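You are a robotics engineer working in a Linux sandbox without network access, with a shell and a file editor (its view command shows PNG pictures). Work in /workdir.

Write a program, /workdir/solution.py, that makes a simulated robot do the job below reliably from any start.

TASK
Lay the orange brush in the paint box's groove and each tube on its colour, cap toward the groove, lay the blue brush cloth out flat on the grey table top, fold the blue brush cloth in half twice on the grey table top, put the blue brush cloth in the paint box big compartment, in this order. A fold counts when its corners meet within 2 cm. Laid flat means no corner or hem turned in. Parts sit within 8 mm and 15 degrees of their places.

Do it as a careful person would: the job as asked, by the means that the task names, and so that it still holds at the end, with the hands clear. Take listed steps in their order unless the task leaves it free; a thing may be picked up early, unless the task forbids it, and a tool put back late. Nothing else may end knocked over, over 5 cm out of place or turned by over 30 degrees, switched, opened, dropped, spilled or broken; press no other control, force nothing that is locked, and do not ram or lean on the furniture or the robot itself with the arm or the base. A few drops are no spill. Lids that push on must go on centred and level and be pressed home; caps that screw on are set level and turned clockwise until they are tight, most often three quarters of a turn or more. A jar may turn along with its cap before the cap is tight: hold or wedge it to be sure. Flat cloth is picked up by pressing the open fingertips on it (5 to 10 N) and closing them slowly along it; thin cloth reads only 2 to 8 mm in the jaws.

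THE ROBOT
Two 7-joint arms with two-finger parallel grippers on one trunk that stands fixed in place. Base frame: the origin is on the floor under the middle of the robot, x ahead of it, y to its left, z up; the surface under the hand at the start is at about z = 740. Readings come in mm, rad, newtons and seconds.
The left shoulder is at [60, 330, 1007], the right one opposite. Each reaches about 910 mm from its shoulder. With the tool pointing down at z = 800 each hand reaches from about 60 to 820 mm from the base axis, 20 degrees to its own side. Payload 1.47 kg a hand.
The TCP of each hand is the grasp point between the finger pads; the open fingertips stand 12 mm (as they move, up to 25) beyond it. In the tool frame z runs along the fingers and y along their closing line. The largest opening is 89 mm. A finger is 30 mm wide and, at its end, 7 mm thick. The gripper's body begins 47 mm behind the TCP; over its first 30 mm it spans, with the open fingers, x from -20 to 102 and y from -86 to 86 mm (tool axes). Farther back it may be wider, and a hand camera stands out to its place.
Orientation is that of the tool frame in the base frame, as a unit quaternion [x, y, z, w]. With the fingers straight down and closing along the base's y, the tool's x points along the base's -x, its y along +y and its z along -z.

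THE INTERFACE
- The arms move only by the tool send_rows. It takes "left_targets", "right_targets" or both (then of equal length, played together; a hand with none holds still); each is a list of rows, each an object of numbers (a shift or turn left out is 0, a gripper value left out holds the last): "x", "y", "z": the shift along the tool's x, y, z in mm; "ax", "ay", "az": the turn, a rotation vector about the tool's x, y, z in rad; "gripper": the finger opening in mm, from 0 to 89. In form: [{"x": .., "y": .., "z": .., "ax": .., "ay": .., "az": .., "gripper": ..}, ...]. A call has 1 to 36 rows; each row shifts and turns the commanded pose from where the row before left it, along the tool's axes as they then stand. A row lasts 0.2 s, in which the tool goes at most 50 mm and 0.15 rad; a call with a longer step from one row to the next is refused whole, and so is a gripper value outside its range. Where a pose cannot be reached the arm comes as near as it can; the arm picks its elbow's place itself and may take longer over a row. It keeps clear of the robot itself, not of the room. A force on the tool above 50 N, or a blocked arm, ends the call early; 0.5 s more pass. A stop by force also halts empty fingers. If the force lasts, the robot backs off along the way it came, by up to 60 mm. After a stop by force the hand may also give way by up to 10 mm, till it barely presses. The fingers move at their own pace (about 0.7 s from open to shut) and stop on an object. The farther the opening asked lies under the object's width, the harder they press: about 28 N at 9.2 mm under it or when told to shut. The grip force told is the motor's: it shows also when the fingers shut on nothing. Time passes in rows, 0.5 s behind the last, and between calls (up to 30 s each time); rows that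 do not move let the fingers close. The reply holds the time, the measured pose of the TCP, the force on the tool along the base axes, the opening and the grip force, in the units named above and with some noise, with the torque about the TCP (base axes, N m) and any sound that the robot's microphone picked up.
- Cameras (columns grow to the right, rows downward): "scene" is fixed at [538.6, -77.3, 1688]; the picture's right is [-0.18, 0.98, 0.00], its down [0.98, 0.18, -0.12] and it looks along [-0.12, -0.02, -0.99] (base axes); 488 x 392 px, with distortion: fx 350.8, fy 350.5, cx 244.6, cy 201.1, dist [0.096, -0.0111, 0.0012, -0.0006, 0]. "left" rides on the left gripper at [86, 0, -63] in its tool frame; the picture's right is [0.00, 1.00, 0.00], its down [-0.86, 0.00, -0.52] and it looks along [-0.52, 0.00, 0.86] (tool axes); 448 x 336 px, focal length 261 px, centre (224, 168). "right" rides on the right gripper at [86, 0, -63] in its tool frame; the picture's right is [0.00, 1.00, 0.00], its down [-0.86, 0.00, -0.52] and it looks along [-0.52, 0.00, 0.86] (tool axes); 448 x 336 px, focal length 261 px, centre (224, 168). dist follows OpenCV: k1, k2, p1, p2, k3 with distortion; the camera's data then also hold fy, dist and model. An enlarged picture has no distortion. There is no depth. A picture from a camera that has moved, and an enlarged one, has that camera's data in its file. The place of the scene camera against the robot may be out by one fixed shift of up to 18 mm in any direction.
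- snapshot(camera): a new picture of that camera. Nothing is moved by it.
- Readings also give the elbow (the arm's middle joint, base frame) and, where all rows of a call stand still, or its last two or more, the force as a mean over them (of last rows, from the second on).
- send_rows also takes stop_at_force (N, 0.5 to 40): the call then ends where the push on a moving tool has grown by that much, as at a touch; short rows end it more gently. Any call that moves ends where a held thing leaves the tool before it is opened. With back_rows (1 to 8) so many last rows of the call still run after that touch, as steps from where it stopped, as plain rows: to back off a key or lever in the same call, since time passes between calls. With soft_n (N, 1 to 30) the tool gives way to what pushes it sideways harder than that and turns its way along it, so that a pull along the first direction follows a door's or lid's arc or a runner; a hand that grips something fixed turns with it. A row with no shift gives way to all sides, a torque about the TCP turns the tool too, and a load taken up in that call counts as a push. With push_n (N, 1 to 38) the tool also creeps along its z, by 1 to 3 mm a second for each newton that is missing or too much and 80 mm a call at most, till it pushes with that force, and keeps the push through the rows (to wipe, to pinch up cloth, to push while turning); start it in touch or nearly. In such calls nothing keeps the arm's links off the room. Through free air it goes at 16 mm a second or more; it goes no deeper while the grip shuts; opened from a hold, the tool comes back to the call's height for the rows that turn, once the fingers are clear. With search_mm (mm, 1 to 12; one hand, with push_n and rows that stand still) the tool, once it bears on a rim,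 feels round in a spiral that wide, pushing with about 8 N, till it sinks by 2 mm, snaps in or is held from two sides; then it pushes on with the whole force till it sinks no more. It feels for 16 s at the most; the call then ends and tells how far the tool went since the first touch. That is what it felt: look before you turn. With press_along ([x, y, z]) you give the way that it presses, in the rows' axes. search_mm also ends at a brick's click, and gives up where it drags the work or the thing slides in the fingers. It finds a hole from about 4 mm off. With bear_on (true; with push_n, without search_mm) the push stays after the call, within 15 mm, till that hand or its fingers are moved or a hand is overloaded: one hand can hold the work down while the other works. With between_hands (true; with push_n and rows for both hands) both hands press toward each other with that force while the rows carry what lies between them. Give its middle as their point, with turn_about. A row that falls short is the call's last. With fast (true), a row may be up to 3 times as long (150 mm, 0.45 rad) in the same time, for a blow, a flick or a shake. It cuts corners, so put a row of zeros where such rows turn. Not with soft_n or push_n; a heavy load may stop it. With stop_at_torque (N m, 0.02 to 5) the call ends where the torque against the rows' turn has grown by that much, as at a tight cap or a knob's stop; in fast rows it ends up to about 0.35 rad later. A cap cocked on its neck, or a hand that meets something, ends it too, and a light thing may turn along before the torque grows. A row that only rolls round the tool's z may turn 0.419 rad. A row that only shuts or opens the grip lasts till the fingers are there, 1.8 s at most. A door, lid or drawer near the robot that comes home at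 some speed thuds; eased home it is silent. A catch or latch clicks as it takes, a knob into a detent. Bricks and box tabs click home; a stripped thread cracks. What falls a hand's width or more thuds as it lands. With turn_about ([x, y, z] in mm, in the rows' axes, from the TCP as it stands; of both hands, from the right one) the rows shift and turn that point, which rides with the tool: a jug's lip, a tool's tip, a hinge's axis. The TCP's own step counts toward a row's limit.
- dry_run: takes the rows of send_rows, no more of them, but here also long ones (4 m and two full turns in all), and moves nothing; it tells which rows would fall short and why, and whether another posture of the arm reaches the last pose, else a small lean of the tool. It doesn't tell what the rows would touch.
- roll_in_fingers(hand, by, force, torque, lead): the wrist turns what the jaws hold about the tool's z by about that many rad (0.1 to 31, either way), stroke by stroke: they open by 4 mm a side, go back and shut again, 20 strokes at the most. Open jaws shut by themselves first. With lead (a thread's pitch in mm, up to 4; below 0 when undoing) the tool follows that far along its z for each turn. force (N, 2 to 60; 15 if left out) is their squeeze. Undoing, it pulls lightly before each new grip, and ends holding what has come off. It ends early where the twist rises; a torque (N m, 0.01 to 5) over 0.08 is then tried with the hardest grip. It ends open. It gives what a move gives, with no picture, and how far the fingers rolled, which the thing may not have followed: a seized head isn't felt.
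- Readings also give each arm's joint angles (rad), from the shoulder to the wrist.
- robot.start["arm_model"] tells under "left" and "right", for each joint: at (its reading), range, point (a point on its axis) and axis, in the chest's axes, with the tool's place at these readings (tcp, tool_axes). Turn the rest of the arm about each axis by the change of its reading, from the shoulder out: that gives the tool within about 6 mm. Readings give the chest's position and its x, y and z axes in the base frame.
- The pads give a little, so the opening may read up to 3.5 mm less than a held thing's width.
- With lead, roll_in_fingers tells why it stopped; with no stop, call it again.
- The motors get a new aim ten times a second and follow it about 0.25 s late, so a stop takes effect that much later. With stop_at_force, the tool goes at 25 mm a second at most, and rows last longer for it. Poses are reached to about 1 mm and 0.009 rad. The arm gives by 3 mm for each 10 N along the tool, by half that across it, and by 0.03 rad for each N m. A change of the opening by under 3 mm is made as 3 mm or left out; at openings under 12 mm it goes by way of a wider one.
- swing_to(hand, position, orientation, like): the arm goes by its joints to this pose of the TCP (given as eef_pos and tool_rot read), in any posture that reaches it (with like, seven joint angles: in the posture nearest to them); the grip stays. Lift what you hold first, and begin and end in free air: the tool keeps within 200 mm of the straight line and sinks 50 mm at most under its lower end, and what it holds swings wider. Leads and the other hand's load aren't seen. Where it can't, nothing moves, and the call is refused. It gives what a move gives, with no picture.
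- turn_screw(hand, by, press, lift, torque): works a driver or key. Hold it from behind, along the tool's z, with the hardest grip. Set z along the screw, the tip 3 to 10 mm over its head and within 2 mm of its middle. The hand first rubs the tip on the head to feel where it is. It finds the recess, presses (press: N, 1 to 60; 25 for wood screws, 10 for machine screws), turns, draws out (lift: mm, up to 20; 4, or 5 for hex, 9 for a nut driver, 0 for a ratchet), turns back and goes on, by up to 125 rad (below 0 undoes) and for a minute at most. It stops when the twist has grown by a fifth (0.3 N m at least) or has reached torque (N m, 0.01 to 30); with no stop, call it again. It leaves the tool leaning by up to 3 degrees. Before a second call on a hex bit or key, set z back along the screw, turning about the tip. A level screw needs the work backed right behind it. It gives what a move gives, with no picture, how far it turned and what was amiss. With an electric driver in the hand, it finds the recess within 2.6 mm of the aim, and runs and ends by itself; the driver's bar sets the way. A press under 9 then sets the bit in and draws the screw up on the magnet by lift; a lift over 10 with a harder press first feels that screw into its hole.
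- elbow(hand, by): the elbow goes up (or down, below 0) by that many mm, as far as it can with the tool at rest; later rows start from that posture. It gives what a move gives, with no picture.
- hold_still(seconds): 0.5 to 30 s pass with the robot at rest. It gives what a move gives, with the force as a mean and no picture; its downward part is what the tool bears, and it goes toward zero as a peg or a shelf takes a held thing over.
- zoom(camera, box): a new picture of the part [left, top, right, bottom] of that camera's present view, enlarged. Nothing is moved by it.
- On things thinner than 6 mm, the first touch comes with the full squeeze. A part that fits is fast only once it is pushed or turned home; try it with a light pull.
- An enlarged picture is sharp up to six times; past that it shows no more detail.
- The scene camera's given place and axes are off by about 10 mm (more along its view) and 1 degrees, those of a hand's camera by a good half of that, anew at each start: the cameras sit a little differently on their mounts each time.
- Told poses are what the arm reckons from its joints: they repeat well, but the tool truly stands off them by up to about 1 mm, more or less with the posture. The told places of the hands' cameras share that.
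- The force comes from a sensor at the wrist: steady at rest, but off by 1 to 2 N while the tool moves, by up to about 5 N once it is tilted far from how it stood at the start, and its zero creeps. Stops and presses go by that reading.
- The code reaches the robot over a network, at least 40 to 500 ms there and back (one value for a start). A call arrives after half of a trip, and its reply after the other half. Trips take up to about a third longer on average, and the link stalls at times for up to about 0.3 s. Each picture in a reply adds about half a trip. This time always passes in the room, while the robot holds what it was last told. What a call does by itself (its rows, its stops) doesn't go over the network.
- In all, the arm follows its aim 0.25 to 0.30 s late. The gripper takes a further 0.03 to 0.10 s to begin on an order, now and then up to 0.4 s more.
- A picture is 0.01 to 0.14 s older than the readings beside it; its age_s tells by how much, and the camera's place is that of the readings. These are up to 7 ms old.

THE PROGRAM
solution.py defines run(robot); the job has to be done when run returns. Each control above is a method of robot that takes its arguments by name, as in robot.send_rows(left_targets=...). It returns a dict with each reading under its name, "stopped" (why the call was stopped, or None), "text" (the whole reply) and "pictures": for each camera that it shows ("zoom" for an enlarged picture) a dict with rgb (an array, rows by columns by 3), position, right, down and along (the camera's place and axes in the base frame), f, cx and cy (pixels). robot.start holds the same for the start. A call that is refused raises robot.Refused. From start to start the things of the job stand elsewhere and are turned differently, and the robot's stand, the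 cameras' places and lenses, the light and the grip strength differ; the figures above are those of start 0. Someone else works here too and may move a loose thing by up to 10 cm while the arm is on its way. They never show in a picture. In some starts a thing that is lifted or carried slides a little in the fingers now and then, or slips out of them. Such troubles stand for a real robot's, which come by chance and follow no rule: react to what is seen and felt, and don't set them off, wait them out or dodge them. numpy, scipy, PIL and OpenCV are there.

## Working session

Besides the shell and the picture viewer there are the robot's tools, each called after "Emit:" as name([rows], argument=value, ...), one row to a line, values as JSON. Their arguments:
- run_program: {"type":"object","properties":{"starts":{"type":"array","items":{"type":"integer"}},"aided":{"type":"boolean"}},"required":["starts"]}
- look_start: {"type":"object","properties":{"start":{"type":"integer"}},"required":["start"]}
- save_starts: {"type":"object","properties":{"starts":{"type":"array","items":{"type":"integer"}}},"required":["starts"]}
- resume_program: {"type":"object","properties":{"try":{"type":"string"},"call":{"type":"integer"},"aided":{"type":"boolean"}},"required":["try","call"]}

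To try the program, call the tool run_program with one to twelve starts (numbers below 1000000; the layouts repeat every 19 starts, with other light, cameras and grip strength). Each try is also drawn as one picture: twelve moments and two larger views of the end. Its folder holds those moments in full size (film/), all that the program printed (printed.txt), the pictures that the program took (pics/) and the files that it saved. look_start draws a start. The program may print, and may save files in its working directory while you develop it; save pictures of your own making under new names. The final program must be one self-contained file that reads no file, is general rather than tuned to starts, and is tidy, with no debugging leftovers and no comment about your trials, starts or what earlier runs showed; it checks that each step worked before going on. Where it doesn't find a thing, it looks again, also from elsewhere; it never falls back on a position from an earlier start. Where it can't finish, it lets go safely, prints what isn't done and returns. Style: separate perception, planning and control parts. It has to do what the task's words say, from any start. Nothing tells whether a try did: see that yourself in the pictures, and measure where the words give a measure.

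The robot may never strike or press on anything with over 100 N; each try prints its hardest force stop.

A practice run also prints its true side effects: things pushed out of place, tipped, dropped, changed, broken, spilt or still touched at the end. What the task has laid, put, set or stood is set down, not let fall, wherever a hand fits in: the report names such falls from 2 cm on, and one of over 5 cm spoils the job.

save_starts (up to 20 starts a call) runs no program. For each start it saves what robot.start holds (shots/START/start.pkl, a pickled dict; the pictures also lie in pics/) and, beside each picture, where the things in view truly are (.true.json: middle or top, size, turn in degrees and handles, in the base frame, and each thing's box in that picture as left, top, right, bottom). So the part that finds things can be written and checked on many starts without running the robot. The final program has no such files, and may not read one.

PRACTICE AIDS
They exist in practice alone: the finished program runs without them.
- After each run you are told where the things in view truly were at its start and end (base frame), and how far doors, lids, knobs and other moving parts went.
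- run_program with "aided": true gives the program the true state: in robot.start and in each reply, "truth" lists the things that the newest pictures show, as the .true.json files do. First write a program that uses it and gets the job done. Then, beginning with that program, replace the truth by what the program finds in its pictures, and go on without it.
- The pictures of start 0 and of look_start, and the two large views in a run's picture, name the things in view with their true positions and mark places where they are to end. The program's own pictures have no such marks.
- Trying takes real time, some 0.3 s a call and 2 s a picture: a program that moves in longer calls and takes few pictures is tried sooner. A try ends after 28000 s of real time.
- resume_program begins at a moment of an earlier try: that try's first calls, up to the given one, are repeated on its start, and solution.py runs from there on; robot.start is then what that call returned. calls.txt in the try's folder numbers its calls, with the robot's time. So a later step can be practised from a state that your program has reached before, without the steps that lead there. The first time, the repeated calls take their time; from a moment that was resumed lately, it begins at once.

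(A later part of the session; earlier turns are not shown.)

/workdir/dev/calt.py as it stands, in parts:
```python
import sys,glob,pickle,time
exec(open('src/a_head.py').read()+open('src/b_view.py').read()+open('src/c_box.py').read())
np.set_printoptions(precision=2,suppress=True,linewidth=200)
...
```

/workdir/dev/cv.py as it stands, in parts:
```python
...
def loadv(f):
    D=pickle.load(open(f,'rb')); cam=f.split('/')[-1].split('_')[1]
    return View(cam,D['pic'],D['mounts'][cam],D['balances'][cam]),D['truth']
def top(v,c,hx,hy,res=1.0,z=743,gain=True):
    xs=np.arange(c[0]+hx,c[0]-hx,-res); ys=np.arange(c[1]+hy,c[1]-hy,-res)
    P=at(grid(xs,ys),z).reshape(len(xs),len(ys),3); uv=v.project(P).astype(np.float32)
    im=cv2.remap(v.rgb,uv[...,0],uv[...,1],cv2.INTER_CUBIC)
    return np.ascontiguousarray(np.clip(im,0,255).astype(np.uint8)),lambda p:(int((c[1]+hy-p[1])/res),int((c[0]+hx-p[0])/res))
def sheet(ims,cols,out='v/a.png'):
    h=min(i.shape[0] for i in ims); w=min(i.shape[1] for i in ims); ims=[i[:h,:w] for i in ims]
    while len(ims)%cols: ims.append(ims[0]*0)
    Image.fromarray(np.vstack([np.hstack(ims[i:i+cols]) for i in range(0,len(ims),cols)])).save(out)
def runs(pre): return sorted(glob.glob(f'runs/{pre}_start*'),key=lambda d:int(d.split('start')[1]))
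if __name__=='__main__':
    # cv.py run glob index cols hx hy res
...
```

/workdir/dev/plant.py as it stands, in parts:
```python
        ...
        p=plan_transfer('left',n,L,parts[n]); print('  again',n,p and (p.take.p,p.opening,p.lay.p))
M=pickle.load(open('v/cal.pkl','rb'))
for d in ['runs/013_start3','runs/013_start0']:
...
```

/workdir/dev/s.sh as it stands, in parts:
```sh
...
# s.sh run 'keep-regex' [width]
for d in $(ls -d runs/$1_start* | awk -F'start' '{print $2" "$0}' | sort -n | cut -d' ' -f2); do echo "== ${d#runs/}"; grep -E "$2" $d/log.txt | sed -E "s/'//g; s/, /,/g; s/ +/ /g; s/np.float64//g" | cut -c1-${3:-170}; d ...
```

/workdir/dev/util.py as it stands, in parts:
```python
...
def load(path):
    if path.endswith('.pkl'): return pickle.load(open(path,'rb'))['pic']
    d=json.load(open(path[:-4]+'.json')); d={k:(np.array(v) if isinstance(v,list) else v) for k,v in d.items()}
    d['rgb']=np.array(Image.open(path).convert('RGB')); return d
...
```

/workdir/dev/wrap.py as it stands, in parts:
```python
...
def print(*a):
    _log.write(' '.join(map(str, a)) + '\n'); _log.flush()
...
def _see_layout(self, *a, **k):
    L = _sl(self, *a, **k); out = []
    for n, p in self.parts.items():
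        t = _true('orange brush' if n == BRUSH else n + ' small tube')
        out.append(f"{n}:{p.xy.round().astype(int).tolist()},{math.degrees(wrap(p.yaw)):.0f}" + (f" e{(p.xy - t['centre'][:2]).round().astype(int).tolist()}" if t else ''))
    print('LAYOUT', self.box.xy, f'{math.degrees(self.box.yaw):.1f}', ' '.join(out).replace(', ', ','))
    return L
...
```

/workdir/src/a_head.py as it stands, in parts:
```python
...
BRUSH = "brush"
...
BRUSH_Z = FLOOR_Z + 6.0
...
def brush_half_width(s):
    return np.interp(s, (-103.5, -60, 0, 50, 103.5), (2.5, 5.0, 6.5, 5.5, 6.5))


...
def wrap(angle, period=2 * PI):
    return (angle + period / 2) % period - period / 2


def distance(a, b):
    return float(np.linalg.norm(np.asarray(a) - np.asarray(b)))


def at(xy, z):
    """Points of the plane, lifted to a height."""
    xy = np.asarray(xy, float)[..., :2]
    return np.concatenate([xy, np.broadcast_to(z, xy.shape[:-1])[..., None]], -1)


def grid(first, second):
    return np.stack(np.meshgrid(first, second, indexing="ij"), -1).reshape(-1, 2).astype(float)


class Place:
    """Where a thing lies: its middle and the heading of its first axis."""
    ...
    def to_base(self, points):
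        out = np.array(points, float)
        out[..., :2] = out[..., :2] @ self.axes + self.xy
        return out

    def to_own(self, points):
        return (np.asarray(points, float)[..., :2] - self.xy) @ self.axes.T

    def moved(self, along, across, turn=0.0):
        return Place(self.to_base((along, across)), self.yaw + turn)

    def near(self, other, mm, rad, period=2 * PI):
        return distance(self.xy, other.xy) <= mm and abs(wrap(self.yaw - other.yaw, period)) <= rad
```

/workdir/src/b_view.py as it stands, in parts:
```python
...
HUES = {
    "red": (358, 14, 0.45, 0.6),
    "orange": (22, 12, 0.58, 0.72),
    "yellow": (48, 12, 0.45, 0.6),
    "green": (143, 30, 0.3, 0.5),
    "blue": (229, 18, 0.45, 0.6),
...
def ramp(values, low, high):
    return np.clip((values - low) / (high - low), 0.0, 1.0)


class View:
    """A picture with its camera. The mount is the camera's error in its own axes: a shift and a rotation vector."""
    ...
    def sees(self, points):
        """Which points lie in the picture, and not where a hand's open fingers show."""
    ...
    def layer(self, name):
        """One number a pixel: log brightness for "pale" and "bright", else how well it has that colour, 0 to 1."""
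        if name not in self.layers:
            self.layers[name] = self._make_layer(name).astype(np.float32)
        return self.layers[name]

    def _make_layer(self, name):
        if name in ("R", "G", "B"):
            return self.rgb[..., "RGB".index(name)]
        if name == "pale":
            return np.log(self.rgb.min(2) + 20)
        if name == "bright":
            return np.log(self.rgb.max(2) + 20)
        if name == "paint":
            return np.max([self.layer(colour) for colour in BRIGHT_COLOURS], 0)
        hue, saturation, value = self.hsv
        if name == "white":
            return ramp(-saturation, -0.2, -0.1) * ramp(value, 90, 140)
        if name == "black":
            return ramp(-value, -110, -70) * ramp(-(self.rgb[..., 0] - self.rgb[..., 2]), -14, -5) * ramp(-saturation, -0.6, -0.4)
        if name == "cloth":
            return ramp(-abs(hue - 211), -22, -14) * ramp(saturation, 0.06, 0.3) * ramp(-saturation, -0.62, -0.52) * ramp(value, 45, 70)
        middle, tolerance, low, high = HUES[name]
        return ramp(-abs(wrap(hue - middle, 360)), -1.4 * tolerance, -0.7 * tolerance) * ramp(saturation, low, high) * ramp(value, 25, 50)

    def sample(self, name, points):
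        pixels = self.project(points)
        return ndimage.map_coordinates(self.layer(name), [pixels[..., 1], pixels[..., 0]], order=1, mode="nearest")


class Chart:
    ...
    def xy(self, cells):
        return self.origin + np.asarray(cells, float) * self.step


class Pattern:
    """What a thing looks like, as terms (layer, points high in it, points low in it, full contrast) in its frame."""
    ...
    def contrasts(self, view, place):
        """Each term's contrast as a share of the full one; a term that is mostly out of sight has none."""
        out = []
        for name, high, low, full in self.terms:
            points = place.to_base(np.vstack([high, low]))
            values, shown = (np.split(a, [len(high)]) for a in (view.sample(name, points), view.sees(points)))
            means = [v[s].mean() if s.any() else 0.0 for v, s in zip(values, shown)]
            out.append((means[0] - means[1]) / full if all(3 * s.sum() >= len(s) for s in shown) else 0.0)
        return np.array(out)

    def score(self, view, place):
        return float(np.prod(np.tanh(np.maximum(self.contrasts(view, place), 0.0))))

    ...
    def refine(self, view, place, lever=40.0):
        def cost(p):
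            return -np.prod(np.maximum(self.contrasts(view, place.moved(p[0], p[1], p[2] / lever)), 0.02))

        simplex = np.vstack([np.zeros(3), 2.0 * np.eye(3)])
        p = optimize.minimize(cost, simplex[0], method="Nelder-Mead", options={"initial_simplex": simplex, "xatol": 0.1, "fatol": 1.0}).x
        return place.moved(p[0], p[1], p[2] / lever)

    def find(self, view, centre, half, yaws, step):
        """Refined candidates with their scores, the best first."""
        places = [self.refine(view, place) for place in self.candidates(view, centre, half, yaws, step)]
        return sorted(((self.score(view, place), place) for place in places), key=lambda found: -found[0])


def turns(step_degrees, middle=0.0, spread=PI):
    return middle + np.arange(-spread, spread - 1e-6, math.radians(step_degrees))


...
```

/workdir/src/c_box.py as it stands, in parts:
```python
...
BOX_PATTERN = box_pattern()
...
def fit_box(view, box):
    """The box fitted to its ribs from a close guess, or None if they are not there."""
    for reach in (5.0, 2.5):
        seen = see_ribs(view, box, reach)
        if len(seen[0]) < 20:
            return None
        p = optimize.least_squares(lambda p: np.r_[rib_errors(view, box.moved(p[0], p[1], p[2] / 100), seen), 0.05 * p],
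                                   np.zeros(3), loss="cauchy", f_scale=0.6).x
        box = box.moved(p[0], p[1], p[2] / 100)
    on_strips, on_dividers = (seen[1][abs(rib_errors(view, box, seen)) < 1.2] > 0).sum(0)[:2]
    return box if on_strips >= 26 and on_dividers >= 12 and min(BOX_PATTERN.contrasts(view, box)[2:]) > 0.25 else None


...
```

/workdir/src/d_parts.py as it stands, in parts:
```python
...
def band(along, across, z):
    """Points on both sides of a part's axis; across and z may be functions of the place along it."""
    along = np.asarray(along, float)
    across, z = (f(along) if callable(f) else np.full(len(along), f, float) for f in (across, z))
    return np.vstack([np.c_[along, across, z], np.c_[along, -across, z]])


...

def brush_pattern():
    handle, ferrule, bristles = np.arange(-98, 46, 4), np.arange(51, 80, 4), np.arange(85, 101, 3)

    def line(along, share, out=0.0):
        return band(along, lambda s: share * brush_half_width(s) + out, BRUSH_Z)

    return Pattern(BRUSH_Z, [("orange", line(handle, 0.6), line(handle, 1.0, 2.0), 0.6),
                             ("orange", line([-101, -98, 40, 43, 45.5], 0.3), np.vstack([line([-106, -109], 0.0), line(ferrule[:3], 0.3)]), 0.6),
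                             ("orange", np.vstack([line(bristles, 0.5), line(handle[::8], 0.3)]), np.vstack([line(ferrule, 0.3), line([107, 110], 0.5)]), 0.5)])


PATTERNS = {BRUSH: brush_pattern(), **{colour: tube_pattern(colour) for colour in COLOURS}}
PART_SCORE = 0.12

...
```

```bash
cd /workdir && head -30 runs/019_start1/log.txt | cut -c1-260; cat runs/019_start1/calls.txt | head -12 | cut -c1-250; python - <<'E'
import pickle
S=pickle.load(open('shots/1/start.pkl','rb'))
for h in ('left','right'):
    print(h,S['arm_model'][h])
E
```

```text
RES (35, 0, 40, 110, 0, 0, 110, 0.6, 0.5)
[1] PIC scene T-quick_flat
[2] t=6.1 move/travel/slide l [687.4, 310.9, 865.9] F=[0.0, 0.0, 0.4] o=0.0 r [685.1, 108.2, 864.9] F=[-0.2, 0.2, 0.1] o=0.0
[3] t=7.5 move/slide/slide l [687.3, 310.0, 800.1] F=[-0.1, 0.0, 0.4] o=0.0 r [680.6, 105.5, 803.8] F=[0.2, 0.0, -0.1] o=0.0
[4] t=9.0 move/slide/slide l [686.8, 311.0, 769.6] F=[0.1, 0.1, 0.1] o=0.0 r [680.8, 105.0, 771.1] F=[0.6, 0.2, -0.2] o=0.0
[5] t=10.6 grip/slide/slide l [687.7, 310.9, 766.9] F=[-1.6, 1.0, 5.8] o=0.0 r [682.2, 106.3, 767.5] F=[-1.0, -0.7, 4.5] o=0.0
[6] t=14.1 move/slide/slide l [784.7, 190.9, 768.5] F=[-1.6, 1.1, 4.4] o=0.0 r [767.1, -14.3, 767.9] F=[-0.5, 1.6, 5.0] o=0.0
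[7] t=16.5 move/slide/slide l [784.1, 189.6, 862.3] F=[-0.4, 0.1, 0.1] o=0.0 r [766.9, -15.8, 859.9] F=[0.2, 0.0, 0.0] o=0.0
[8] PIC scene T-quick_flat
[9] t=21.1 move/travel/slide l [686.2, 227.8, 864.7] F=[-0.1, 0.2, 0.3] o=0.0 r [675.6, -31.5, 865.7] F=[0.2, -0.1, 0.0] o=0.0
[10] t=22.6 move/slide/slide l [686.0, 227.2, 799.1] F=[0.0, -0.1, 0.0] o=0.0 r [675.3, -31.3, 799.9] F=[0.2, 0.1, -0.1] o=0.0
[11] t=24.0 move/slide/slide l [686.1, 226.6, 768.6] F=[0.0, -0.1, 0.2] o=0.0 r [676.2, -31.2, 769.9] F=[-0.1, -0.2, 0.5] o=0.0
[12] t=25.6 grip/slide/slide l [686.2, 226.8, 767.2] F=[-0.8, -0.1, 4.5] o=0.0 r [676.4, -31.0, 765.5] F=[-1.0, -0.6, 5.4] o=0.0
[13] t=28.8 move/slide/slide l [677.3, 20.5, 766.9] F=[-0.9, -0.6, 5.5] o=0.0 r [670.5, -251.8, 765.6] F=[0.6, 3.1, 4.3] o=0.0
   SHORT left hand out of reach, approached as far as the arm can: row 12 (row 12: joint 1 at its end (1 is at the shoulder); short by 18.0 mm and 0.0 rad)
[14] t=30.0 move/slide/slide l [677.6, 23.7, 777.4] F=[0.2, 0.0, 0.0] o=0.0 r [669.1, -255.4, 786.0] F=[0.0, -0.1, 0.2] o=0.0
   SHORT left hand out of reach, approached as far as the arm can: row 1 (row 1: joint 1 at its end (1 is at the shoulder); short by 11.0 mm and 0.0 rad)
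[15] PIC scene T-quick_flat
RES flat [654.  38.]
[16] t=32.2 move/travel/do_fold l [677.7, 24.7, 810.0] F=[0.1, -0.2, 0.1] o=0.0 r [668.0, -255.7, 823.3] F=[0.0, -0.5, -0.3] o=0.0
   SHORT left hand out of reach, approached as far as the arm can: row 1 (row 1: joint 1 at its end (1 is at the shoulder); short by 10.0 mm and 0.0 rad)
[17] t=35.5 move/travel/do_fold l [853.5, 16.6, 853.2] F=[-3.3, 0.8, 1.2] o=48.6 r [861.4, -230.7, 858.9] F=[0.4, 0.1, -0.3] o=49.3
   SHORT left hand out of reach, approached as far as the arm can: row 9 (row 9: joint 1 at its end (1 is at the shoulder); short by 8.0 mm and 0.035 rad)
[18] t=37.3 move/pinch/do_fold l [855.0, 16.4, 853.2] F=[-3.3, 0.8, 1.2] o=48.6 r [876.6, -230.5, 846.6] F=[0.3, 0.1, -0.2] o=49.3
   SHORT left hand out of reach, approached as far as the arm can: row 1 (row 1: joint 1 at its end (1 is at the shoulder); short by 18.0 mm and 0.07 rad)
[19] t=38.3 move/pinch/do_fold l [856.2, 17.8, 851.0] F=[-3.6, 0.9, 1.3] o=48.6 r [881.4, -228.9, 840.2] F=[-0.2, -0.1, 0.3] o=49.3
   SHORT left hand out of reach, approached as far as the arm can: row 1 (row 1: joint 1 at its end (1 is at the shoulder); short by 9.0 mm and 0.017 rad)
[20] t=39.5 grip/pinch/do_fold l [857.3, 18.2, 850.0] F=[-3.4, 0.7, 1.3] o=48.6 r [884.7, -228.3, 834.2] F=[0.1, -0.1, -0.2] o=49.3
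   SHORT left hand out of reach, approached as far as the arm can: row 2 (row 2: joint 1 at its end (1 is at the shoulder); short by 0.0 mm and 0.0 rad)
[21] t=42.7 pinch/do_fold/experiment l [857.8, 18.9, 849.1] F=[-3.5, 0.8, 1.2] o=12.2 r [903.8, -226.2, 817.8] F=[0.1, 0.4, -0.4] o=12.2
1 0.2 s snapshot
2 6.1 s send_rows
3 7.5 s send_rows
4 9.0 s send_rows
5 10.6 s send_rows
6 14.1 s send_rows
7 16.5 s send_rows
8 16.8 s snapshot
9 21.1 s send_rows
10 22.6 s send_rows
11 24.0 s send_rows
12 25.6 s send_rows
left {'at': [1.24372, -0.57666, -1.07669, 2.19615, -0.52726, 1.28491, -2.73458], 'range': [[-3.05433, 3.05433], [-2.02458, 2.05949], [-3.05433, 3.05433], [-0.05236, 3.15905], [-3.05433, 3.05433], [-1.65806, 3.10669], [-3.05433, 3.05433]], 'point': [[60.0, 330.0, 0.0], [60.0, 330.0, 0.0], [8.7, 481.3, 245.6], [59.2, 476.4, 259.2], [393.8, 375.0, 227.3], [393.8, 375.0, 227.3], [463.9, 345.2, 130.4]], 'axis': [[0.0, 0.0, -1.0], [0.947, 0.3212, 0.0], [0.1752, -0.5164, -0.8383], [0.2121, 0.8512, -0.48], [-0.882, 0.3783, 0.2811], [0.3951, 0.9186, 0.0034], [-0.0023, -0.0027, 1.0]], 'slides': [False, False, False, False, False, False, False], 'tcp': [464.2, 345.7, -19.4], 'tool_axes': [[-1.0, -0.0008, -0.0023], [-0.0008, 1.0, 0.0027], [0.0023, 0.0027, -1.0]]}
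right {'at': [0.63565, -0.11589, -0.13317, 2.07921, -0.01431, 1.1774, -2.63423], 'range': [[-3.05433, 3.05433], [-2.02458, 2.05949], [-3.05433, 3.05433], [-0.05236, 3.15905], [-3.05433, 3.05433], [-1.65806, 3.10669], [-3.05433, 3.05433]], 'point': [[60.0, -330.0, 0.0], [60.0, -330.0, 0.0], [32.7, -350.1, 291.0], [78.5, -325.0, 297.1], [381.2, -157.3, 237.3], [381.2, -157.3, 237.3], [447.4, -120.1, 140.3]], 'axis': [[0.0, 0.0, 1.0], [-0.5937, 0.8047, 0.0], [-0.093, -0.0686, 0.9933], [-0.4822, 0.8759, 0.0154], [0.8062, 0.4506, -0.3834], [-0.4871, 0.8734, 0.0022], [-0.0012, 0.0018, -1.0]], 'slides': [False, False, False, False, False, False, False], 'tcp': [447.2, -119.9, -9.5], 'tool_axes': [[-1.0, -0.0013, 0.0012], [-0.0013, 1.0, 0.0018], [-0.0012, 0.0018, -1.0]]}
```

```bash
cd /workdir && ls runs/018_start3/*.pkl | head -30; cat > dev/bv.py <<'E'
import sys
sys.argv=['x']+sys.argv[1:]
exec(open('dev/cv.py').read().split("if __name__")[0])
ims=[]
for d,k in (('018_start3',0),('018_start3',1),('018_start12',0),('018_start12',1),('018_start0',1)):
    f=sorted(glob.glob(f'runs/{d}/p*see_layout*.pkl'))[k]
    v,T=loadv(f); t=[x for x in T if x['name']=='orange brush'][0]
    c=t['centre'][:2]
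    im,px=top(v,c,22,130,0.25,752)
    xs=np.arange(c[0]+22,c[0]-22,-.25); ys=np.arange(c[1]+130,c[1]-130,-.25)
    P=at(grid(xs,ys),752).reshape(len(xs),len(ys),3)
    o=(v.sample('orange',P)*255).astype(np.uint8)
    ims+= [im[::2].repeat(1,0),np.dstack([o]*3)[::2]]
    pl=Place(c,math.radians(t['yaw']))
    print(d,k,t['centre'],t['yaw'],PATTERNS[BRUSH].contrasts(v,PATTERNS[BRUSH].refine(v,pl)),[np.round(cv2.cvtColor(im[80:96,a:a+20].mean((0,1))[None,None].astype(np.float32),cv2.COLOR_RGB2HSV)[0,0],2) for a in (300,500,700,880,980)])
sheet(ims,1)
E
python dev/bv.py
```

```text
runs/018_start3/p002_scene_survey-experiment.pkl
runs/018_start3/p004_right_survey-experiment.pkl
runs/018_start3/p006_right_survey-experiment.pkl
runs/018_start3/p009_left_survey-experiment.pkl
runs/018_start3/p011_left_survey-experiment.pkl
runs/018_start3/p013_left_survey-experiment.pkl
runs/018_start3/p015_left_survey-experiment.pkl
runs/018_start3/p017_left_see_cloth-uncover.pkl
runs/018_start3/p019_left_slide_cloth-uncover.pkl
runs/018_start3/p020_right_slide_cloth-uncover.pkl
runs/018_start3/p028_left_see_layout-stow_parts.pkl
runs/018_start3/p030_left_stow_parts-experiment.pkl
runs/018_start3/p040_left_see_layout-stow_parts.pkl
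runs/018_start3/p042_left_stow_parts-experiment.pkl
runs/018_start3/p049_left_see_layout-stow_parts.pkl
runs/018_start3/p051_left_stow_parts-experiment.pkl
runs/018_start3/p058_left_see_layout-stow_parts.pkl
runs/018_start3/p060_left_stow_parts-experiment.pkl
runs/018_start3/p067_left_see_layout-stow_parts.pkl
runs/018_start3/p069_left_stow_parts-experiment.pkl
runs/018_start3/p079_left_see_layout-stow_parts.pkl
runs/018_start3/p081_left_stow_parts-experiment.pkl
runs/018_start3/p091_left_see_layout-stow_parts.pkl
runs/018_start3/p093_left_stow_parts-experiment.pkl
runs/018_start3/p100_left_see_layout-stow_parts.pkl
runs/018_start3/p102_left_stow_parts-experiment.pkl
runs/018_start3/p112_left_see_layout-stow_parts.pkl
runs/018_start3/p114_left_stow_parts-experiment.pkl
runs/018_start3/p124_left_see_layout-stow_parts.pkl
runs/018_start3/p126_left_stow_parts-experiment.pkl
018_start3 0 [589.0, 230.0, 752.0] -90.0 [0.789757   0.67743737 0.7329808 ] [array([ 24.82,   0.67, 211.03], dtype=float32), array([ 23.65,   0.61, 216.55], dtype=float32), array([ 22.11,   0.27, 175.63], dtype=float32), array([ 20.41,   0.57, 150.23], dtype=float32), array([20.57,  0.29, 66.72], dtype=float32)]
018_start3 1 [398.0, 233.0, 752.0] -90.0 [0.67628205 0.24542485 0.46752292] [array([ 23.57,   0.6 , 208.92], dtype=float32), array([ 24.44,   0.69, 193.43], dtype=float32), array([2.1420e+01, 1.8000e-01, 2.2686e+02], dtype=float32), array([ 19.96,   0.59, 126.52], dtype=float32), array([ 23.23,   0.19, 107.14], dtype=float32)]
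018_start12 0 [589.0, 181.0, 752.0] -90.0 [0.71336895 0.5726821  0.6713633 ] [array([ 24.77,   0.65, 200.12], dtype=float32), array([ 24.47,   0.66, 199.72], dtype=float32), array([2.3580e+01, 1.7000e-01, 1.7835e+02], dtype=float32), array([ 20.5 ,   0.57, 142.97], dtype=float32), array([22.99,  0.31, 68.11], dtype=float32)]
018_start12 1 [398.0, 182.0, 752.0] -90.0 [0.66661    0.22976084 0.554055  ] [array([ 25.45,   0.71, 195.01], dtype=float32), array([ 24.52,   0.68, 195.19], dtype=float32), array([2.3470e+01, 1.1000e-01, 2.3155e+02], dtype=float32), array([ 20.93,   0.59, 131.91], dtype=float32), array([ 24.93,   0.16, 100.11], dtype=float32)]
018_start0 1 [589.0, 81.0, 752.0] -90.0 [0.619347   0.57523423 0.5604634 ] [array([ 25.66,   0.69, 223.66], dtype=float32), array([ 23.46,   0.58, 232.38], dtype=float32), array([ 22.68,   0.24, 173.96], dtype=float32), array([ 20.89,   0.58, 141.28], dtype=float32), array([23.59,  0.31, 78.01], dtype=float32)]
```

View /workdir/v/a.png

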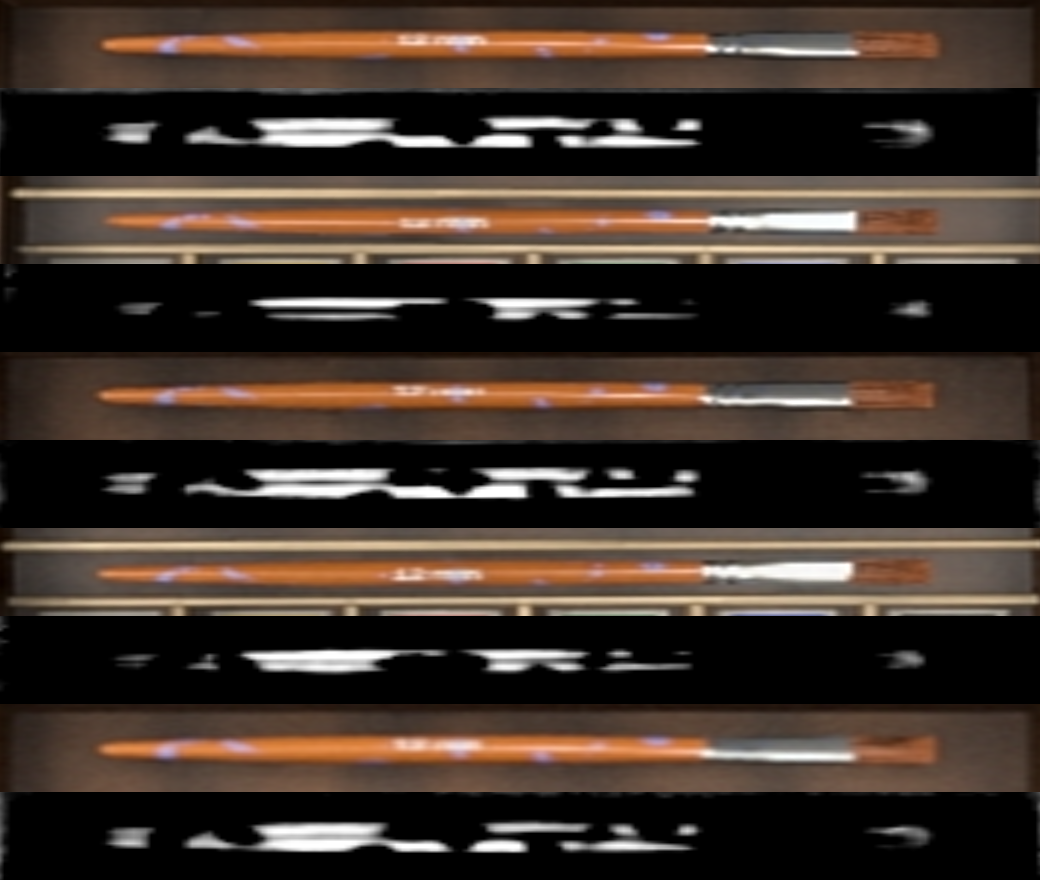

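```bash
cd /workdir && cat > dev/brt.py <<'E'
import sys
exec(open('dev/cv.py').read().split("if __name__")[0])
np.set_printoptions(precision=2,suppress=True,linewidth=200)
M=pickle.load(open('v/cal.pkl','rb'))
data=[]
for f in sorted(glob.glob('runs/018_start*/p*see_layout*.pkl')):
    v,T=loadv(f); data.append((f,v,T))
data=[d for i,d in enumerate(data) if i%3==0]
for d,(m,bal,y0) in M.items():
    fs=sorted(glob.glob(d+'/p*_left_*.pkl'))
    for f in [f for f in fs if 'over' in f or 'parts' in f or 'end' in f][:2]:
        D=pickle.load(open(f,'rb')); data.append((f,View('left',D['pic'],m['left'],bal['left']),D['truth']))
print(len(data))
for hs in eval(sys.argv[1]):
    HUES['orange']=hs; R=[]
    for f,v,T in data:
        v.layers={}
        t=[x for x in T if x['name']=='orange brush']
        if not t: continue
        t=t[0]; pl=Place(t['centre'][:2],math.radians(t['yaw']))
        if not v.sees(at(pl.to_base([(-104,0),(104,0)]),752)).all(): continue
        r=PATTERNS[BRUSH].refine(v,pl)
        F=PATTERNS[BRUSH].find(v,(438,pl.xy[1]),200,turns(3),2.0)
        false=max([s for s,p in F if not p.near(pl,6,0.1)]+[0]); got=F[0][1].near(pl,6,0.1)
        R.append(np.r_[pl.xy[0]<450,got,PATTERNS[BRUSH].score(v,r),false,pl.to_own(r.xy),PATTERNS[BRUSH].contrasts(v,r)])
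    R=np.array(R)
    for g in (0,1):
        r=R[R[:,0]==g]; print(hs,g,len(r),'got',r[:,1].mean().round(2),'score',r[:,2].min().round(2),r[:,2].mean().round(2),'false',r[:,3].max().round(2),'ratio',(r[:,3]/r[:,2]).max().round(2),'err',r[:,4:6].mean(0),r[:,4:6].std(0),r[:,6:].mean(0))
E
ls runs/013_start0 | sed -E 's/p[0-9]+_//' | sort | uniq -c | head -40; time python dev/brt.py "[(22,12,.58,.72),(22,12,.45,.65),(22,12,.35,.65),(22,12,.4,.58)]"
```

```text
      1 calls.txt
      1 film
      1 film.png
      1 left_all.pkl
      1 left_black_above.pkl
      1 left_black_done.pkl
      1 left_black_over.pkl
      1 left_blue_above.pkl
      1 left_blue_done.pkl
      1 left_blue_over.pkl
      1 left_brush_above.pkl
      1 left_brush_done.pkl
      1 left_brush_held.pkl
      3 left_brush_over.pkl
      1 left_c1.pkl
      1 left_c3.pkl
      3 left_cal.pkl
      1 left_dragged.pkl
      1 left_end.pkl
      1 left_green_above.pkl
      1 left_green_done.pkl
      1 left_green_over.pkl
      1 left_in.pkl
      1 left_lifted.pkl
      1 left_mid.pkl
      1 left_parts.pkl
      1 left_red_above.pkl
      1 left_red_done.pkl
      1 left_red_over.pkl
      1 left_white_above.pkl
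      1 left_white_done.pkl
      1 left_white_over.pkl
      1 left_yellow_above.pkl
      1 left_yellow_done.pkl
      1 left_yellow_over.pkl
      1 log.txt
      1 pics
      1 printed.txt
      1 right_c1.pkl
      1 right_c2.pkl
34
(22, 12, 0.58, 0.72) 0 11 got 0.64 score 0.0 0.25 false 0.41 ratio 5.5 err [-0.02  0.17] [1.02 0.85] [0.81 0.69 0.69]
(22, 12, 0.58, 0.72) 1 10 got 0.0 score 0.01 0.03 false 0.21 ratio 8.43 err [ 1.27 -0.3 ] [2.13 0.56] [0.63 0.15 0.39]
(22, 12, 0.45, 0.65) 0 11 got 0.82 score 0.04 0.48 false 0.53 ratio 4.94 err [-0.5  -0.14] [0.82 0.79] [0.89 1.17 1.33]
(22, 12, 0.45, 0.65) 1 10 got 1.0 score 0.26 0.4 false 0.38 ratio 0.9 err [ 0.38 -0.36] [0.77 0.4 ] [1.09 0.7  1.22]
(22, 12, 0.35, 0.65) 0 11 got 0.82 score 0.03 0.46 false 0.58 ratio 5.32 err [-0.35  0.13] [0.87 0.98] [0.83 1.23 1.42]
(22, 12, 0.35, 0.65) 1 10 got 1.0 score 0.37 0.51 false 0.46 ratio 0.93 err [-0.33 -0.36] [0.82 0.22] [1.09 0.91 1.41]
(22, 12, 0.4, 0.58) 0 11 got 0.82 score 0.03 0.51 false 0.62 ratio 6.18 err [-0.49  0.12] [0.7  1.35] [0.89 1.33 1.56]
(22, 12, 0.4, 0.58) 1 10 got 1.0 score 0.47 0.6 false 0.54 ratio 0.92 err [-0.05 -0.41] [0.7  0.35] [1.2  1.06 1.61]
real	1m37.365s
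user	1m37.454s
sys	0m0.097s
```

```bash
cd /workdir && python - <<'E'
import re
s=open('src/d_parts.py').read()
a=s.index('def brush_pattern():'); b=s.index('PATTERNS = ')
s=s[:a]+'''def brush_pattern():
    def line(along, share, out=0.0):
        return band(along, lambda s: share * brush_half_width(s) + out, BRUSH_Z)

    handle = np.arange(-98, 46, 4)
    return Pattern(BRUSH_Z, [("orange", line(handle, 0.6), line(handle, 1.0, 2.0), 0.6),
                             ("orange", line(np.arange(-101, -88, 3), 0.2), line([-106, -109, -112], 0.0), 0.4),
                             ("orange", line(np.arange(34, 47, 3), 0.5), line(np.arange(51, 64, 3), 0.4), 0.6),
                             ("orange", line(np.arange(85, 95, 3), 0.5), line(np.arange(67, 80, 3), 0.4), 0.6),
                             ("orange", line(np.arange(92, 102, 3), 0.5), line([106, 109, 112], 0.5), 0.6)])


'''+s[b:]
open('src/d_parts.py','w').write(s)
E
sed -i 's/        R.append(np.r_\[pl/        if not got: print(f)\n        R.append(np.r_[pl/' dev/brt.py; time python dev/brt.py "[(22,12,.4,.58),(22,12,.35,.6)]"
```

```text
34
runs/018_start10/p084_left_see_layout-put_in_box.pkl
runs/018_start2/p080_left_see_layout-put_in_box.pkl
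(22, 12, 0.4, 0.58) 0 11 got 0.82 score 0.0 0.37 false 0.12 ratio inf err [-0.08  0.71] [1.   1.63] [0.82 1.96 1.02 1.24 1.58]
(22, 12, 0.4, 0.58) 1 10 got 1.0 score 0.34 0.44 false 0.11 ratio 0.23 err [-0.36 -0.13] [0.72 0.26] [1.18 1.93 0.99 1.1  1.61]
runs/018_start10/p084_left_see_layout-put_in_box.pkl
runs/018_start2/p080_left_see_layout-put_in_box.pkl
(22, 12, 0.35, 0.6) 0 11 got 0.82 score 0.0 0.36 false 0.11 ratio inf err [-0.4  0.6] [0.97 1.62] [0.83 1.83 1.03 1.18 1.47]
(22, 12, 0.35, 0.6) 1 10 got 1.0 score 0.33 0.43 false 0.1 ratio 0.22 err [-0.65 -0.12] [0.74 0.24] [1.13 1.95 1.02 1.05 1.56]/workdir/dev/brt.py:29: RuntimeWarning: divide by zero encountered in divide
  r=R[R[:,0]==g]; print(hs,g,len(r),'got',r[:,1].mean().round(2),'score',r[:,2].min().round(2),r[:,2].mean().round(2),'false',r[:,3].max().round(2),'ratio',(r[:,3]/r[:,2]).max().round(2),'err',r[:,4:6].mean(0),r[:,4:6].std(0),r[:,6:].mean(0))

real	1m24.472s
user	1m24.559s
sys	0m0.092s
```

```bash
cd /workdir && sed -i 's/"orange": (22, 12, 0.58, 0.72)/"orange": (22, 12, 0.4, 0.58)/' src/b_view.py && for s in 0 1 4; do grep -E "CLOTH|TRUE|still" runs/018_start$s/log.txt | sed -E "s/'//g; s/, /,/g; s/ +/ /g" | cut -c1-200 | head -9; done; cat > dev/pt2.py <<'E'
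import sys
exec(open('dev/cv.py').read().split("if __name__")[0])
np.set_printoptions(precision=2,suppress=True,linewidth=200)
R={}
for f in sorted(glob.glob(f'runs/{sys.argv[1]}_start*/p*{sys.argv[2]}*.pkl'))[::int(sys.argv[3])]:
    v,T=loadv(f)
    P={('brush' if t['name']=='orange brush' else t['name'].split()[0]):Place(t['centre'][:2],math.radians(t['yaw'])) for t in T if t['name']=='orange brush' or 'small tube' in t['name']}
    if len(P)<7: continue
    c=np.mean([p.xy for p in P.values()],0)
    for n,pl in P.items():
        r=PATTERNS[n].refine(v,pl); F=PATTERNS[n].find(v,(438,c[1]),200,turns(3 if n==BRUSH else 7.5),2.0)
        oth=[q for m,q in P.items() if m not in (n,BRUSH)] if n=='white' or n=='black' else []
        false=max([s for s,p in F if not p.near(pl,6,0.15) and not any(distance(p.to_base((-28,0)),q.to_base((-28,0)))<15 for q in oth)]+[0])
        R.setdefault((n,int(pl.xy[0]<420)),[]).append(np.r_[F[0][1].near(pl,6,0.15),PATTERNS[n].score(v,r),false,pl.to_own(r.xy),PATTERNS[n].contrasts(v,r)])
for k,r in sorted(R.items()):
    r=np.array(r); print(k,len(r),'got',r[:,0].mean().round(2),'score',r[:,1].min().round(2),r[:,1].mean().round(2),'false',r[:,2].max().round(2),'err',r[:,3:5].mean(0),r[:,3:5].std(0),'minc',r[:,5:].min(0))
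E
time python dev/pt2.py 018 see_layout-stow 2
```

```text
CLOTH [[557,212],[510,-79],[867,-151],[907,153]] len [295.2 364.5 306.4 354.7] gaps [6.9 4.2 3.2 3.7] area 0.945 True
TRUE [[559,201,751],[513,-79,741],[867,-151,741],[907,149,741]] 772.0 1.0 {}
still there [False,True]
CLOTH [[649,138],[653,-169],[936,-168],[932,122]] len [306.8 282.8 290.2 283. ] gaps [5.4 3.1 1.2 1.4] area 0.741 True
TRUE [[652,134,741],[652,-168,741],[937,-168,663],[937,130,672]] 753.0 0.82 {}
still there [True,True]
CLOTH [[261,-98],[258,-399],[621,-411],[624,-105]] len [300.5 363.6 306. 363. ] gaps [4.8 1.7 4.2 3.1] area 0.971 True
TRUE [[263,-102,741],[258,-400,741],[620,-411,741],[626,-108,741]] 744.0 1.0 {}
still there [True,True]
CLOTH [[565,367],[579,53],[934,63],[929,369]] len [314.3 355.3 306. 364. ] gaps [37.4 8.4 3.3 2.6] area 0.954 False
TRUE [[567,351,741],[580,63,752],[932,63,741],[928,365,741]] 770.0 1.0 {}
still there [False,True]
CLOTH [[668,255],[657,-51],[934,-60],[933,234]] len [306.7 277.1 294.6 265.5] gaps [5.1 2.7 0.7 0.7] area 0.722 True
TRUE [[670,252,741],[655,-51,741],[937,-61,657],[931,239,652]] 746.0 0.79 {}
still there [True,True]
CLOTH [[282,-1],[285,-305],[648,-306],[646,-1]] len [303.8 362.8 305.3 363.2] gaps [3.8 2.8 2.2 3.4] area 0.972 True
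TRUE [[283,0,741],[283,-304,741],[645,-307,741],[645,-4,741]] 742.0 1.0 {}
still there [True,True]
('black', 0) 8 got 1.0 score 0.6 0.67 false 0.15 err [-0.77 -0.25] [0.66 0.43] minc [1.26 1.18 1.28 2.4 ]
('black', 1) 9 got 1.0 score 0.77 0.81 false 0.33 err [-0.44 -0.16] [0.49 0.43] minc [1.46 1.66 1.63 2.84]
('blue', 0) 9 got 1.0 score 0.64 0.7 false 0.09 err [0.02 0.24] [0.76 0.54] minc [1.   1.52 1.58 2.49]
('blue', 1) 8 got 1.0 score 0.73 0.78 false 0.12 err [-0.25  0.12] [0.26 0.46] minc [1.36 1.5  1.62 2.35]
('brush', 0) 2 got 1.0 score 0.21 0.25 false 0.06 err [-0.21  1.51] [0.38 1.35] minc [0.38 1.88 1.02 1.22 1.52]
('brush', 1) 15 got 1.0 score 0.34 0.44 false 0.11 err [-0.55 -0.08] [0.73 0.32] minc [1.04 1.74 0.76 0.87 1.53]
('green', 0) 15 got 1.0 score 0.49 0.56 false 0.09 err [-0.85 -0.17] [0.55 0.25] minc [1.17 1.02 1.06 2.11]
('green', 1) 2 got 1.0 score 0.77 0.78 false 0.1 err [-0.8   0.06] [0.37 0.21] minc [1.66 1.59 1.5  2.83]
('red', 0) 13 got 1.0 score 0.7 0.76 false 0.16 err [-0.19 -0.06] [0.7  0.72] minc [1.24 1.46 1.65 2.56]
('red', 1) 4 got 1.0 score 0.71 0.78 false 0.15 err [-1.    0.84] [0.31 0.13] minc [1.34 1.43 1.64 2.52]
('white', 0) 5 got 1.0 score 0.79 0.82 false 0.52 err [-1.22  0.2 ] [0.88 0.46] minc [1.36 1.95 1.64 6.5 ]
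('white', 1) 12 got 1.0 score 0.77 0.83 false 0.61 err [-0.97  0.85] [0.28 0.82] minc [1.38 1.74 1.62 6.03]
('yellow', 0) 11 got 1.0 score 0.56 0.63 false 0.2 err [-0.27  0.07] [0.5 0.5] minc [0.85 1.38 1.65 2.08]
('yellow', 1) 6 got 1.0 score 0.73 0.77 false 0.54 err [-0.96  0.35] [0.26 0.33] minc [1.44 1.43 1.65 2.28]
real	1m25.214s
user	1m25.252s
sys	0m0.084s
```

```bash
cd /workdir && cat > dev/brt.py <<'E'
import sys
exec(open('dev/cv.py').read().split("if __name__")[0])
np.set_printoptions(precision=2,suppress=True,linewidth=200)
M=pickle.load(open('v/cal.pkl','rb'))
data=[]
for d in runs('018'):
    for f in sorted(glob.glob(d+'/p*see_layout*.pkl'))[:-1][:3] or sorted(glob.glob(d+'/p*see_layout*.pkl'))[:1]: data.append(('over',)+loadv(f))
    for f in sorted(glob.glob(d+'/p*left_stow_parts*.pkl'))[:1]: data.append(('hover',)+loadv(f))
for d,(m,bal,y0) in M.items():
    for tag,k in (('parts','over'),('all','over'),('brush_above','hover')):
      for f in sorted(glob.glob(d+f'/p*_left_{tag}.pkl')):
        D=pickle.load(open(f,'rb')); data.append((k,View('left',D['pic'],m['left'],bal['left']),D['truth']))
print(len(data))
for s0,s1,v0,v1 in eval(sys.argv[1]):
    R={}
    for k,v,T in data:
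        hue,sat,val=v.hsv
        v.layers={'orange':(ramp(-abs(wrap(hue-22,360)),-17,-8.4)*ramp(sat,s0,s1)*ramp(val,v0,v1)).astype(np.float32)}
        t=[x for x in T if x['name']=='orange brush']
        if not t: continue
        t=t[0]; pl=Place(t['centre'][:2],math.radians(t['yaw']))
        if not v.sees(at(pl.to_base([(-104,0),(104,0)]),752)).all(): continue
        r=PATTERNS[BRUSH].refine(v,pl)
        R.setdefault((k,int(pl.xy[0]<450)),[]).append(np.r_[PATTERNS[BRUSH].score(v,r),pl.to_own(r.xy),PATTERNS[BRUSH].contrasts(v,r)])
    print(s0,s1,v0,v1)
    for g,r in sorted(R.items()):
        r=np.array(r); print('   ',g,len(r),'score',r[:,0].min().round(2),r[:,0].mean().round(2),'err',r[:,1:3].mean(0),r[:,1:3].std(0),abs(r[:,2]).max().round(1),r[:,3:].min(0))
E
time python dev/brt.py "[(.4,.58,25,50),(.4,.58,70,130),(.35,.6,80,160),(.3,.6,60,180),(.3,.55,90,140)]"
```

```text
45
0.4 0.58 25 50
    ('over', 0) 14 score 0.21 0.38 err [-0.34  1.04] [0.57 1.28] 3.1 [0.38 1.62 1.02 1.13 1.45]
    ('over', 1) 13 score 0.37 0.53 err [-0.09  0.67] [0.8  0.78] 2.2 [1.08 1.86 0.89 0.96 1.56]
0.4 0.58 70 130
    ('over', 0) 14 score 0.29 0.44 err [-0.48  0.46] [0.65 0.91] 2.2 [0.66 1.75 1.08 0.73 0.96]
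    ('over', 1) 13 score 0.37 0.51 err [0.14 0.74] [0.6  0.86] 2.3 [1.1  1.84 0.89 0.88 1.34]
0.35 0.6 80 160
    ('over', 0) 14 score 0.12 0.34 err [-0.47  0.42] [0.78 0.74] 1.7 [0.92 1.69 1.1  0.41 0.5 ]
    ('over', 1) 13 score 0.21 0.42 err [0.08 0.71] [0.66 0.83] 2.3 [1.1  1.77 0.91 0.55 0.81]
0.3 0.6 60 180
    ('over', 0) 14 score 0.14 0.3 err [-0.48  0.55] [0.79 0.75] 1.8 [0.86 1.59 1.05 0.51 0.6 ]
    ('over', 1) 13 score 0.2 0.39 err [0.03 0.71] [0.74 0.81] 2.2 [1.03 1.87 0.94 0.58 0.8 ]
0.3 0.55 90 140
    ('over', 0) 14 score 0.21 0.48 err [-0.51  0.44] [0.82 0.74] 1.5 [0.92 1.86 1.14 0.58 0.58]
    ('over', 1) 13 score 0.36 0.53 err [-0.02  0.65] [0.87 0.85] 2.5 [1.12 1.9  1.06 0.8  1.02]
real	0m3.180s
user	0m3.294s
sys	0m0.084s
```

```bash
cd /workdir && python - <<'E'
s=open('src/b_view.py').read()
s=s.replace('''        if name == "bright":
            return np.log(self.rgb.max(2) + 20)
''','''        if name == "warm":
            return (self.rgb[..., 0] - self.rgb[..., 1]) / 100
''')
s=s.replace('log brightness for "pale" and "bright", else how well it has that colour, 0 to 1.','a channel, the log of the least one, red less green, or how well it has a colour.')
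open('src/b_view.py','w').write(s)
s=open('src/d_parts.py').read()
s=s.replace('[("orange", line(handle, 0.6), line(handle, 1.0, 2.0), 0.6),','[("warm", line(handle, 0.6), line(handle, 1.0, 2.0), 0.35),')
open('src/d_parts.py','w').write(s)
E
grep -n '"bright"' src/*; sed -i "s/'brush_above','hover'/'brush_over','hover'/; s/        if not v.sees(at(pl.to_base(\[(-104,0),(104,0)\]),752)).all(): continue/        if k=='over' and not v.sees(at(pl.to_base([(-104,0),(104,0)]),752)).all(): continue/" dev/brt.py; python dev/brt.py "[(.4,.58,25,50),(.4,.58,50,100)]"
```

```text
49
0.4 0.58 25 50
    ('hover', 0) 16 score 0.0 0.03 err [ 0.66 -0.5 ] [2.2  0.67] 1.3 [1.1 0.  0.  0.  0. ]
    ('over', 0) 14 score 0.41 0.51 err [-0.77  0.65] [0.96 0.83] 2.4 [0.87 1.52 1.1  1.05 1.23]
    ('over', 1) 13 score 0.38 0.58 err [-0.08  0.6 ] [0.86 0.82] 2.4 [1.17 1.86 0.9  0.95 1.57]
0.4 0.58 50 100
    ('hover', 0) 16 score 0.0 0.04 err [ 0.55 -0.52] [2.17 0.67] 1.4 [1.21 0.   0.   0.   0.  ]
    ('over', 0) 14 score 0.42 0.52 err [-0.46  0.65] [1.04 0.79] 2.4 [0.98 1.58 1.09 1.14 1.38]
    ('over', 1) 13 score 0.38 0.58 err [-0.06  0.6 ] [0.86 0.82] 2.4 [1.17 1.86 0.9  0.95 1.57]
```

```bash
cd /workdir && python - <<'E'
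s=open('src/b_view.py').read()
s=s.replace('''a term that is mostly out of sight has none."""''','''NaN for a term that is mostly out of sight."""''')
s=s.replace('for s in shown) else 0.0)','for s in shown) else np.nan)')
s=s.replace('np.prod(np.tanh(np.maximum(self.contrasts(view, place), 0.0)))','np.prod(np.tanh(np.fmax(self.contrasts(view, place), 0.0)))')
s=s.replace('''        def cost(p):
            return -np.prod(np.maximum(self.contrasts(view, place.moved(p[0], p[1], p[2] / lever)), 0.02))

''','''        shown = ~np.isnan(self.contrasts(view, place))

        def cost(p):
            return -np.prod(np.fmax(self.contrasts(view, place.moved(p[0], p[1], p[2] / lever))[shown], 0.02))

''')
open('src/b_view.py','w').write(s)
s=open('src/c_box.py').read()
s=s.replace('and min(BOX_PATTERN.contrasts(view, box)[2:]) > 0.25 else None','and np.all(BOX_PATTERN.contrasts(view, box)[2:] > 0.25) else None')
open('src/c_box.py','w').write(s)
s=open('src/d_parts.py').read()
s=s.replace('PART_SCORE = 0.12','PART_SCORE = 0.16')
s=s.rstrip('\n')+'''


def confirm_part(view, name, place):
    """From a close view, which may not show the part's ends: its place made finer sideways, or None if it is not there."""
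    seen = PATTERNS[name].refine(view, place)
    contrasts = PATTERNS[name].contrasts(view, seen)
    along, across = place.to_own(seen.xy)
    if np.isnan(contrasts).all() or np.nanmin(contrasts) < 0.35 or abs(along) > 8 or abs(across) > 4:
        return None
    return place.moved(0.0, 0.6 * across)


'''
open('src/d_parts.py','w').write(s)
E
cat > dev/hvt.py <<'E'
import sys
exec(open('dev/cv.py').read().split("if __name__")[0])
np.set_printoptions(precision=2,suppress=True,linewidth=200)
M=pickle.load(open('v/cal.pkl','rb')); R={}
for d,(m,bal,y0) in M.items():
    for n in PATTERNS:
      for f in sorted(glob.glob(d+f'/p*_left_{n}_above.pkl')):
        D=pickle.load(open(f,'rb')); v=View('left',D['pic'],m['left'],bal['left'])
        t=[x for x in D['truth'] if x['name'] in ('orange brush' if n==BRUSH else n+' small tube',)]
        if not t: continue
        t=t[0]; pl=Place(t['centre'][:2],math.radians(t['yaw'])); c=confirm_part(v,n,pl.moved(1,1))
        far=[confirm_part(v,n,pl.moved(*s)) is not None for s in ((0,12),(0,-20),(18,0),(-30,0),(0,52),(0,-52))]
        R.setdefault(n,[]).append(np.r_[c is not None,far,PATTERNS[n].contrasts(v,PATTERNS[n].refine(v,pl))])
for n,r in R.items():
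    r=np.array(r); print(n,len(r),r[:,:7].mean(0),np.nanmin(r[:,7:],0),np.isnan(r[:,7:]).mean(0))
E
python dev/hvt.py 2>&1 | grep -v -i warn
```

```text
  r=np.array(r); print(n,len(r),r[:,:7].mean(0),np.nanmin(r[:,7:],0),np.isnan(r[:,7:]).mean(0))
brush 9 [0.22 0.   0.   0.   0.   0.   0.  ] [ 0.6    nan -0.02 -0.5   0.55] [0.11 1.   0.11 0.11 0.11]
red 9 [0.   0.   0.   0.   0.   0.22 0.11] [ 0.19  0.12  0.7  -0.22] [0. 0. 0. 0.]
blue 9 [0. 0. 0. 0. 0. 0. 0.] [-0.07  0.13  0.36  0.16] [0. 0. 0. 0.]
green 9 [0.11 0.   0.   0.   0.   0.   0.  ] [-0.02  0.11  0.63  0.13] [0. 0. 0. 0.]
yellow 9 [0. 0. 0. 0. 0. 0. 0.] [ 0.45  0.12  0.76 -0.36] [0. 0. 0. 0.]
white 9 [0.56 0.   0.   0.22 0.67 0.   0.  ] [ 0.31  1.91  1.1  -0.87] [0. 0. 0. 0.]
black 9 [0. 0. 0. 0. 0. 0. 0.] [0.07 0.12 0.76 0.26] [0. 0. 0. 0.]
```

```bash
cd /workdir && sed -i 's/_above.pkl/_over.pkl/' dev/hvt.py && python dev/hvt.py 2>&1 | grep -v -iE "warn|r=np"
```

```text
brush 13 [1. 0. 0. 0. 0. 0. 0.] [ 1.56 -0.39  1.15  1.54  1.64] [0.   0.92 0.   0.   0.  ]
red 9 [1. 0. 0. 0. 0. 0. 0.] [1.49 1.75 1.62 2.97] [0. 0. 0. 0.]
blue 9 [1. 0. 0. 0. 0. 0. 0.] [1.52 1.86 1.62 2.91] [0. 0. 0. 0.]
green 9 [1. 0. 0. 0. 0. 0. 0.] [1.28 1.04 1.02 2.15] [0. 0. 0. 0.]
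yellow 9 [1. 0. 0. 0. 0. 0. 0.] [1.48 1.69 1.62 2.98] [0. 0. 0. 0.]
white 9 [1. 0. 0. 0. 0. 0. 0.] [1.28 1.44 1.63 5.58] [0. 0. 0. 0.]
black 10 [1. 0. 0. 0. 0. 0. 0.] [0.59 1.22 1.04 2.38] [0. 0. 0. 0.]
```

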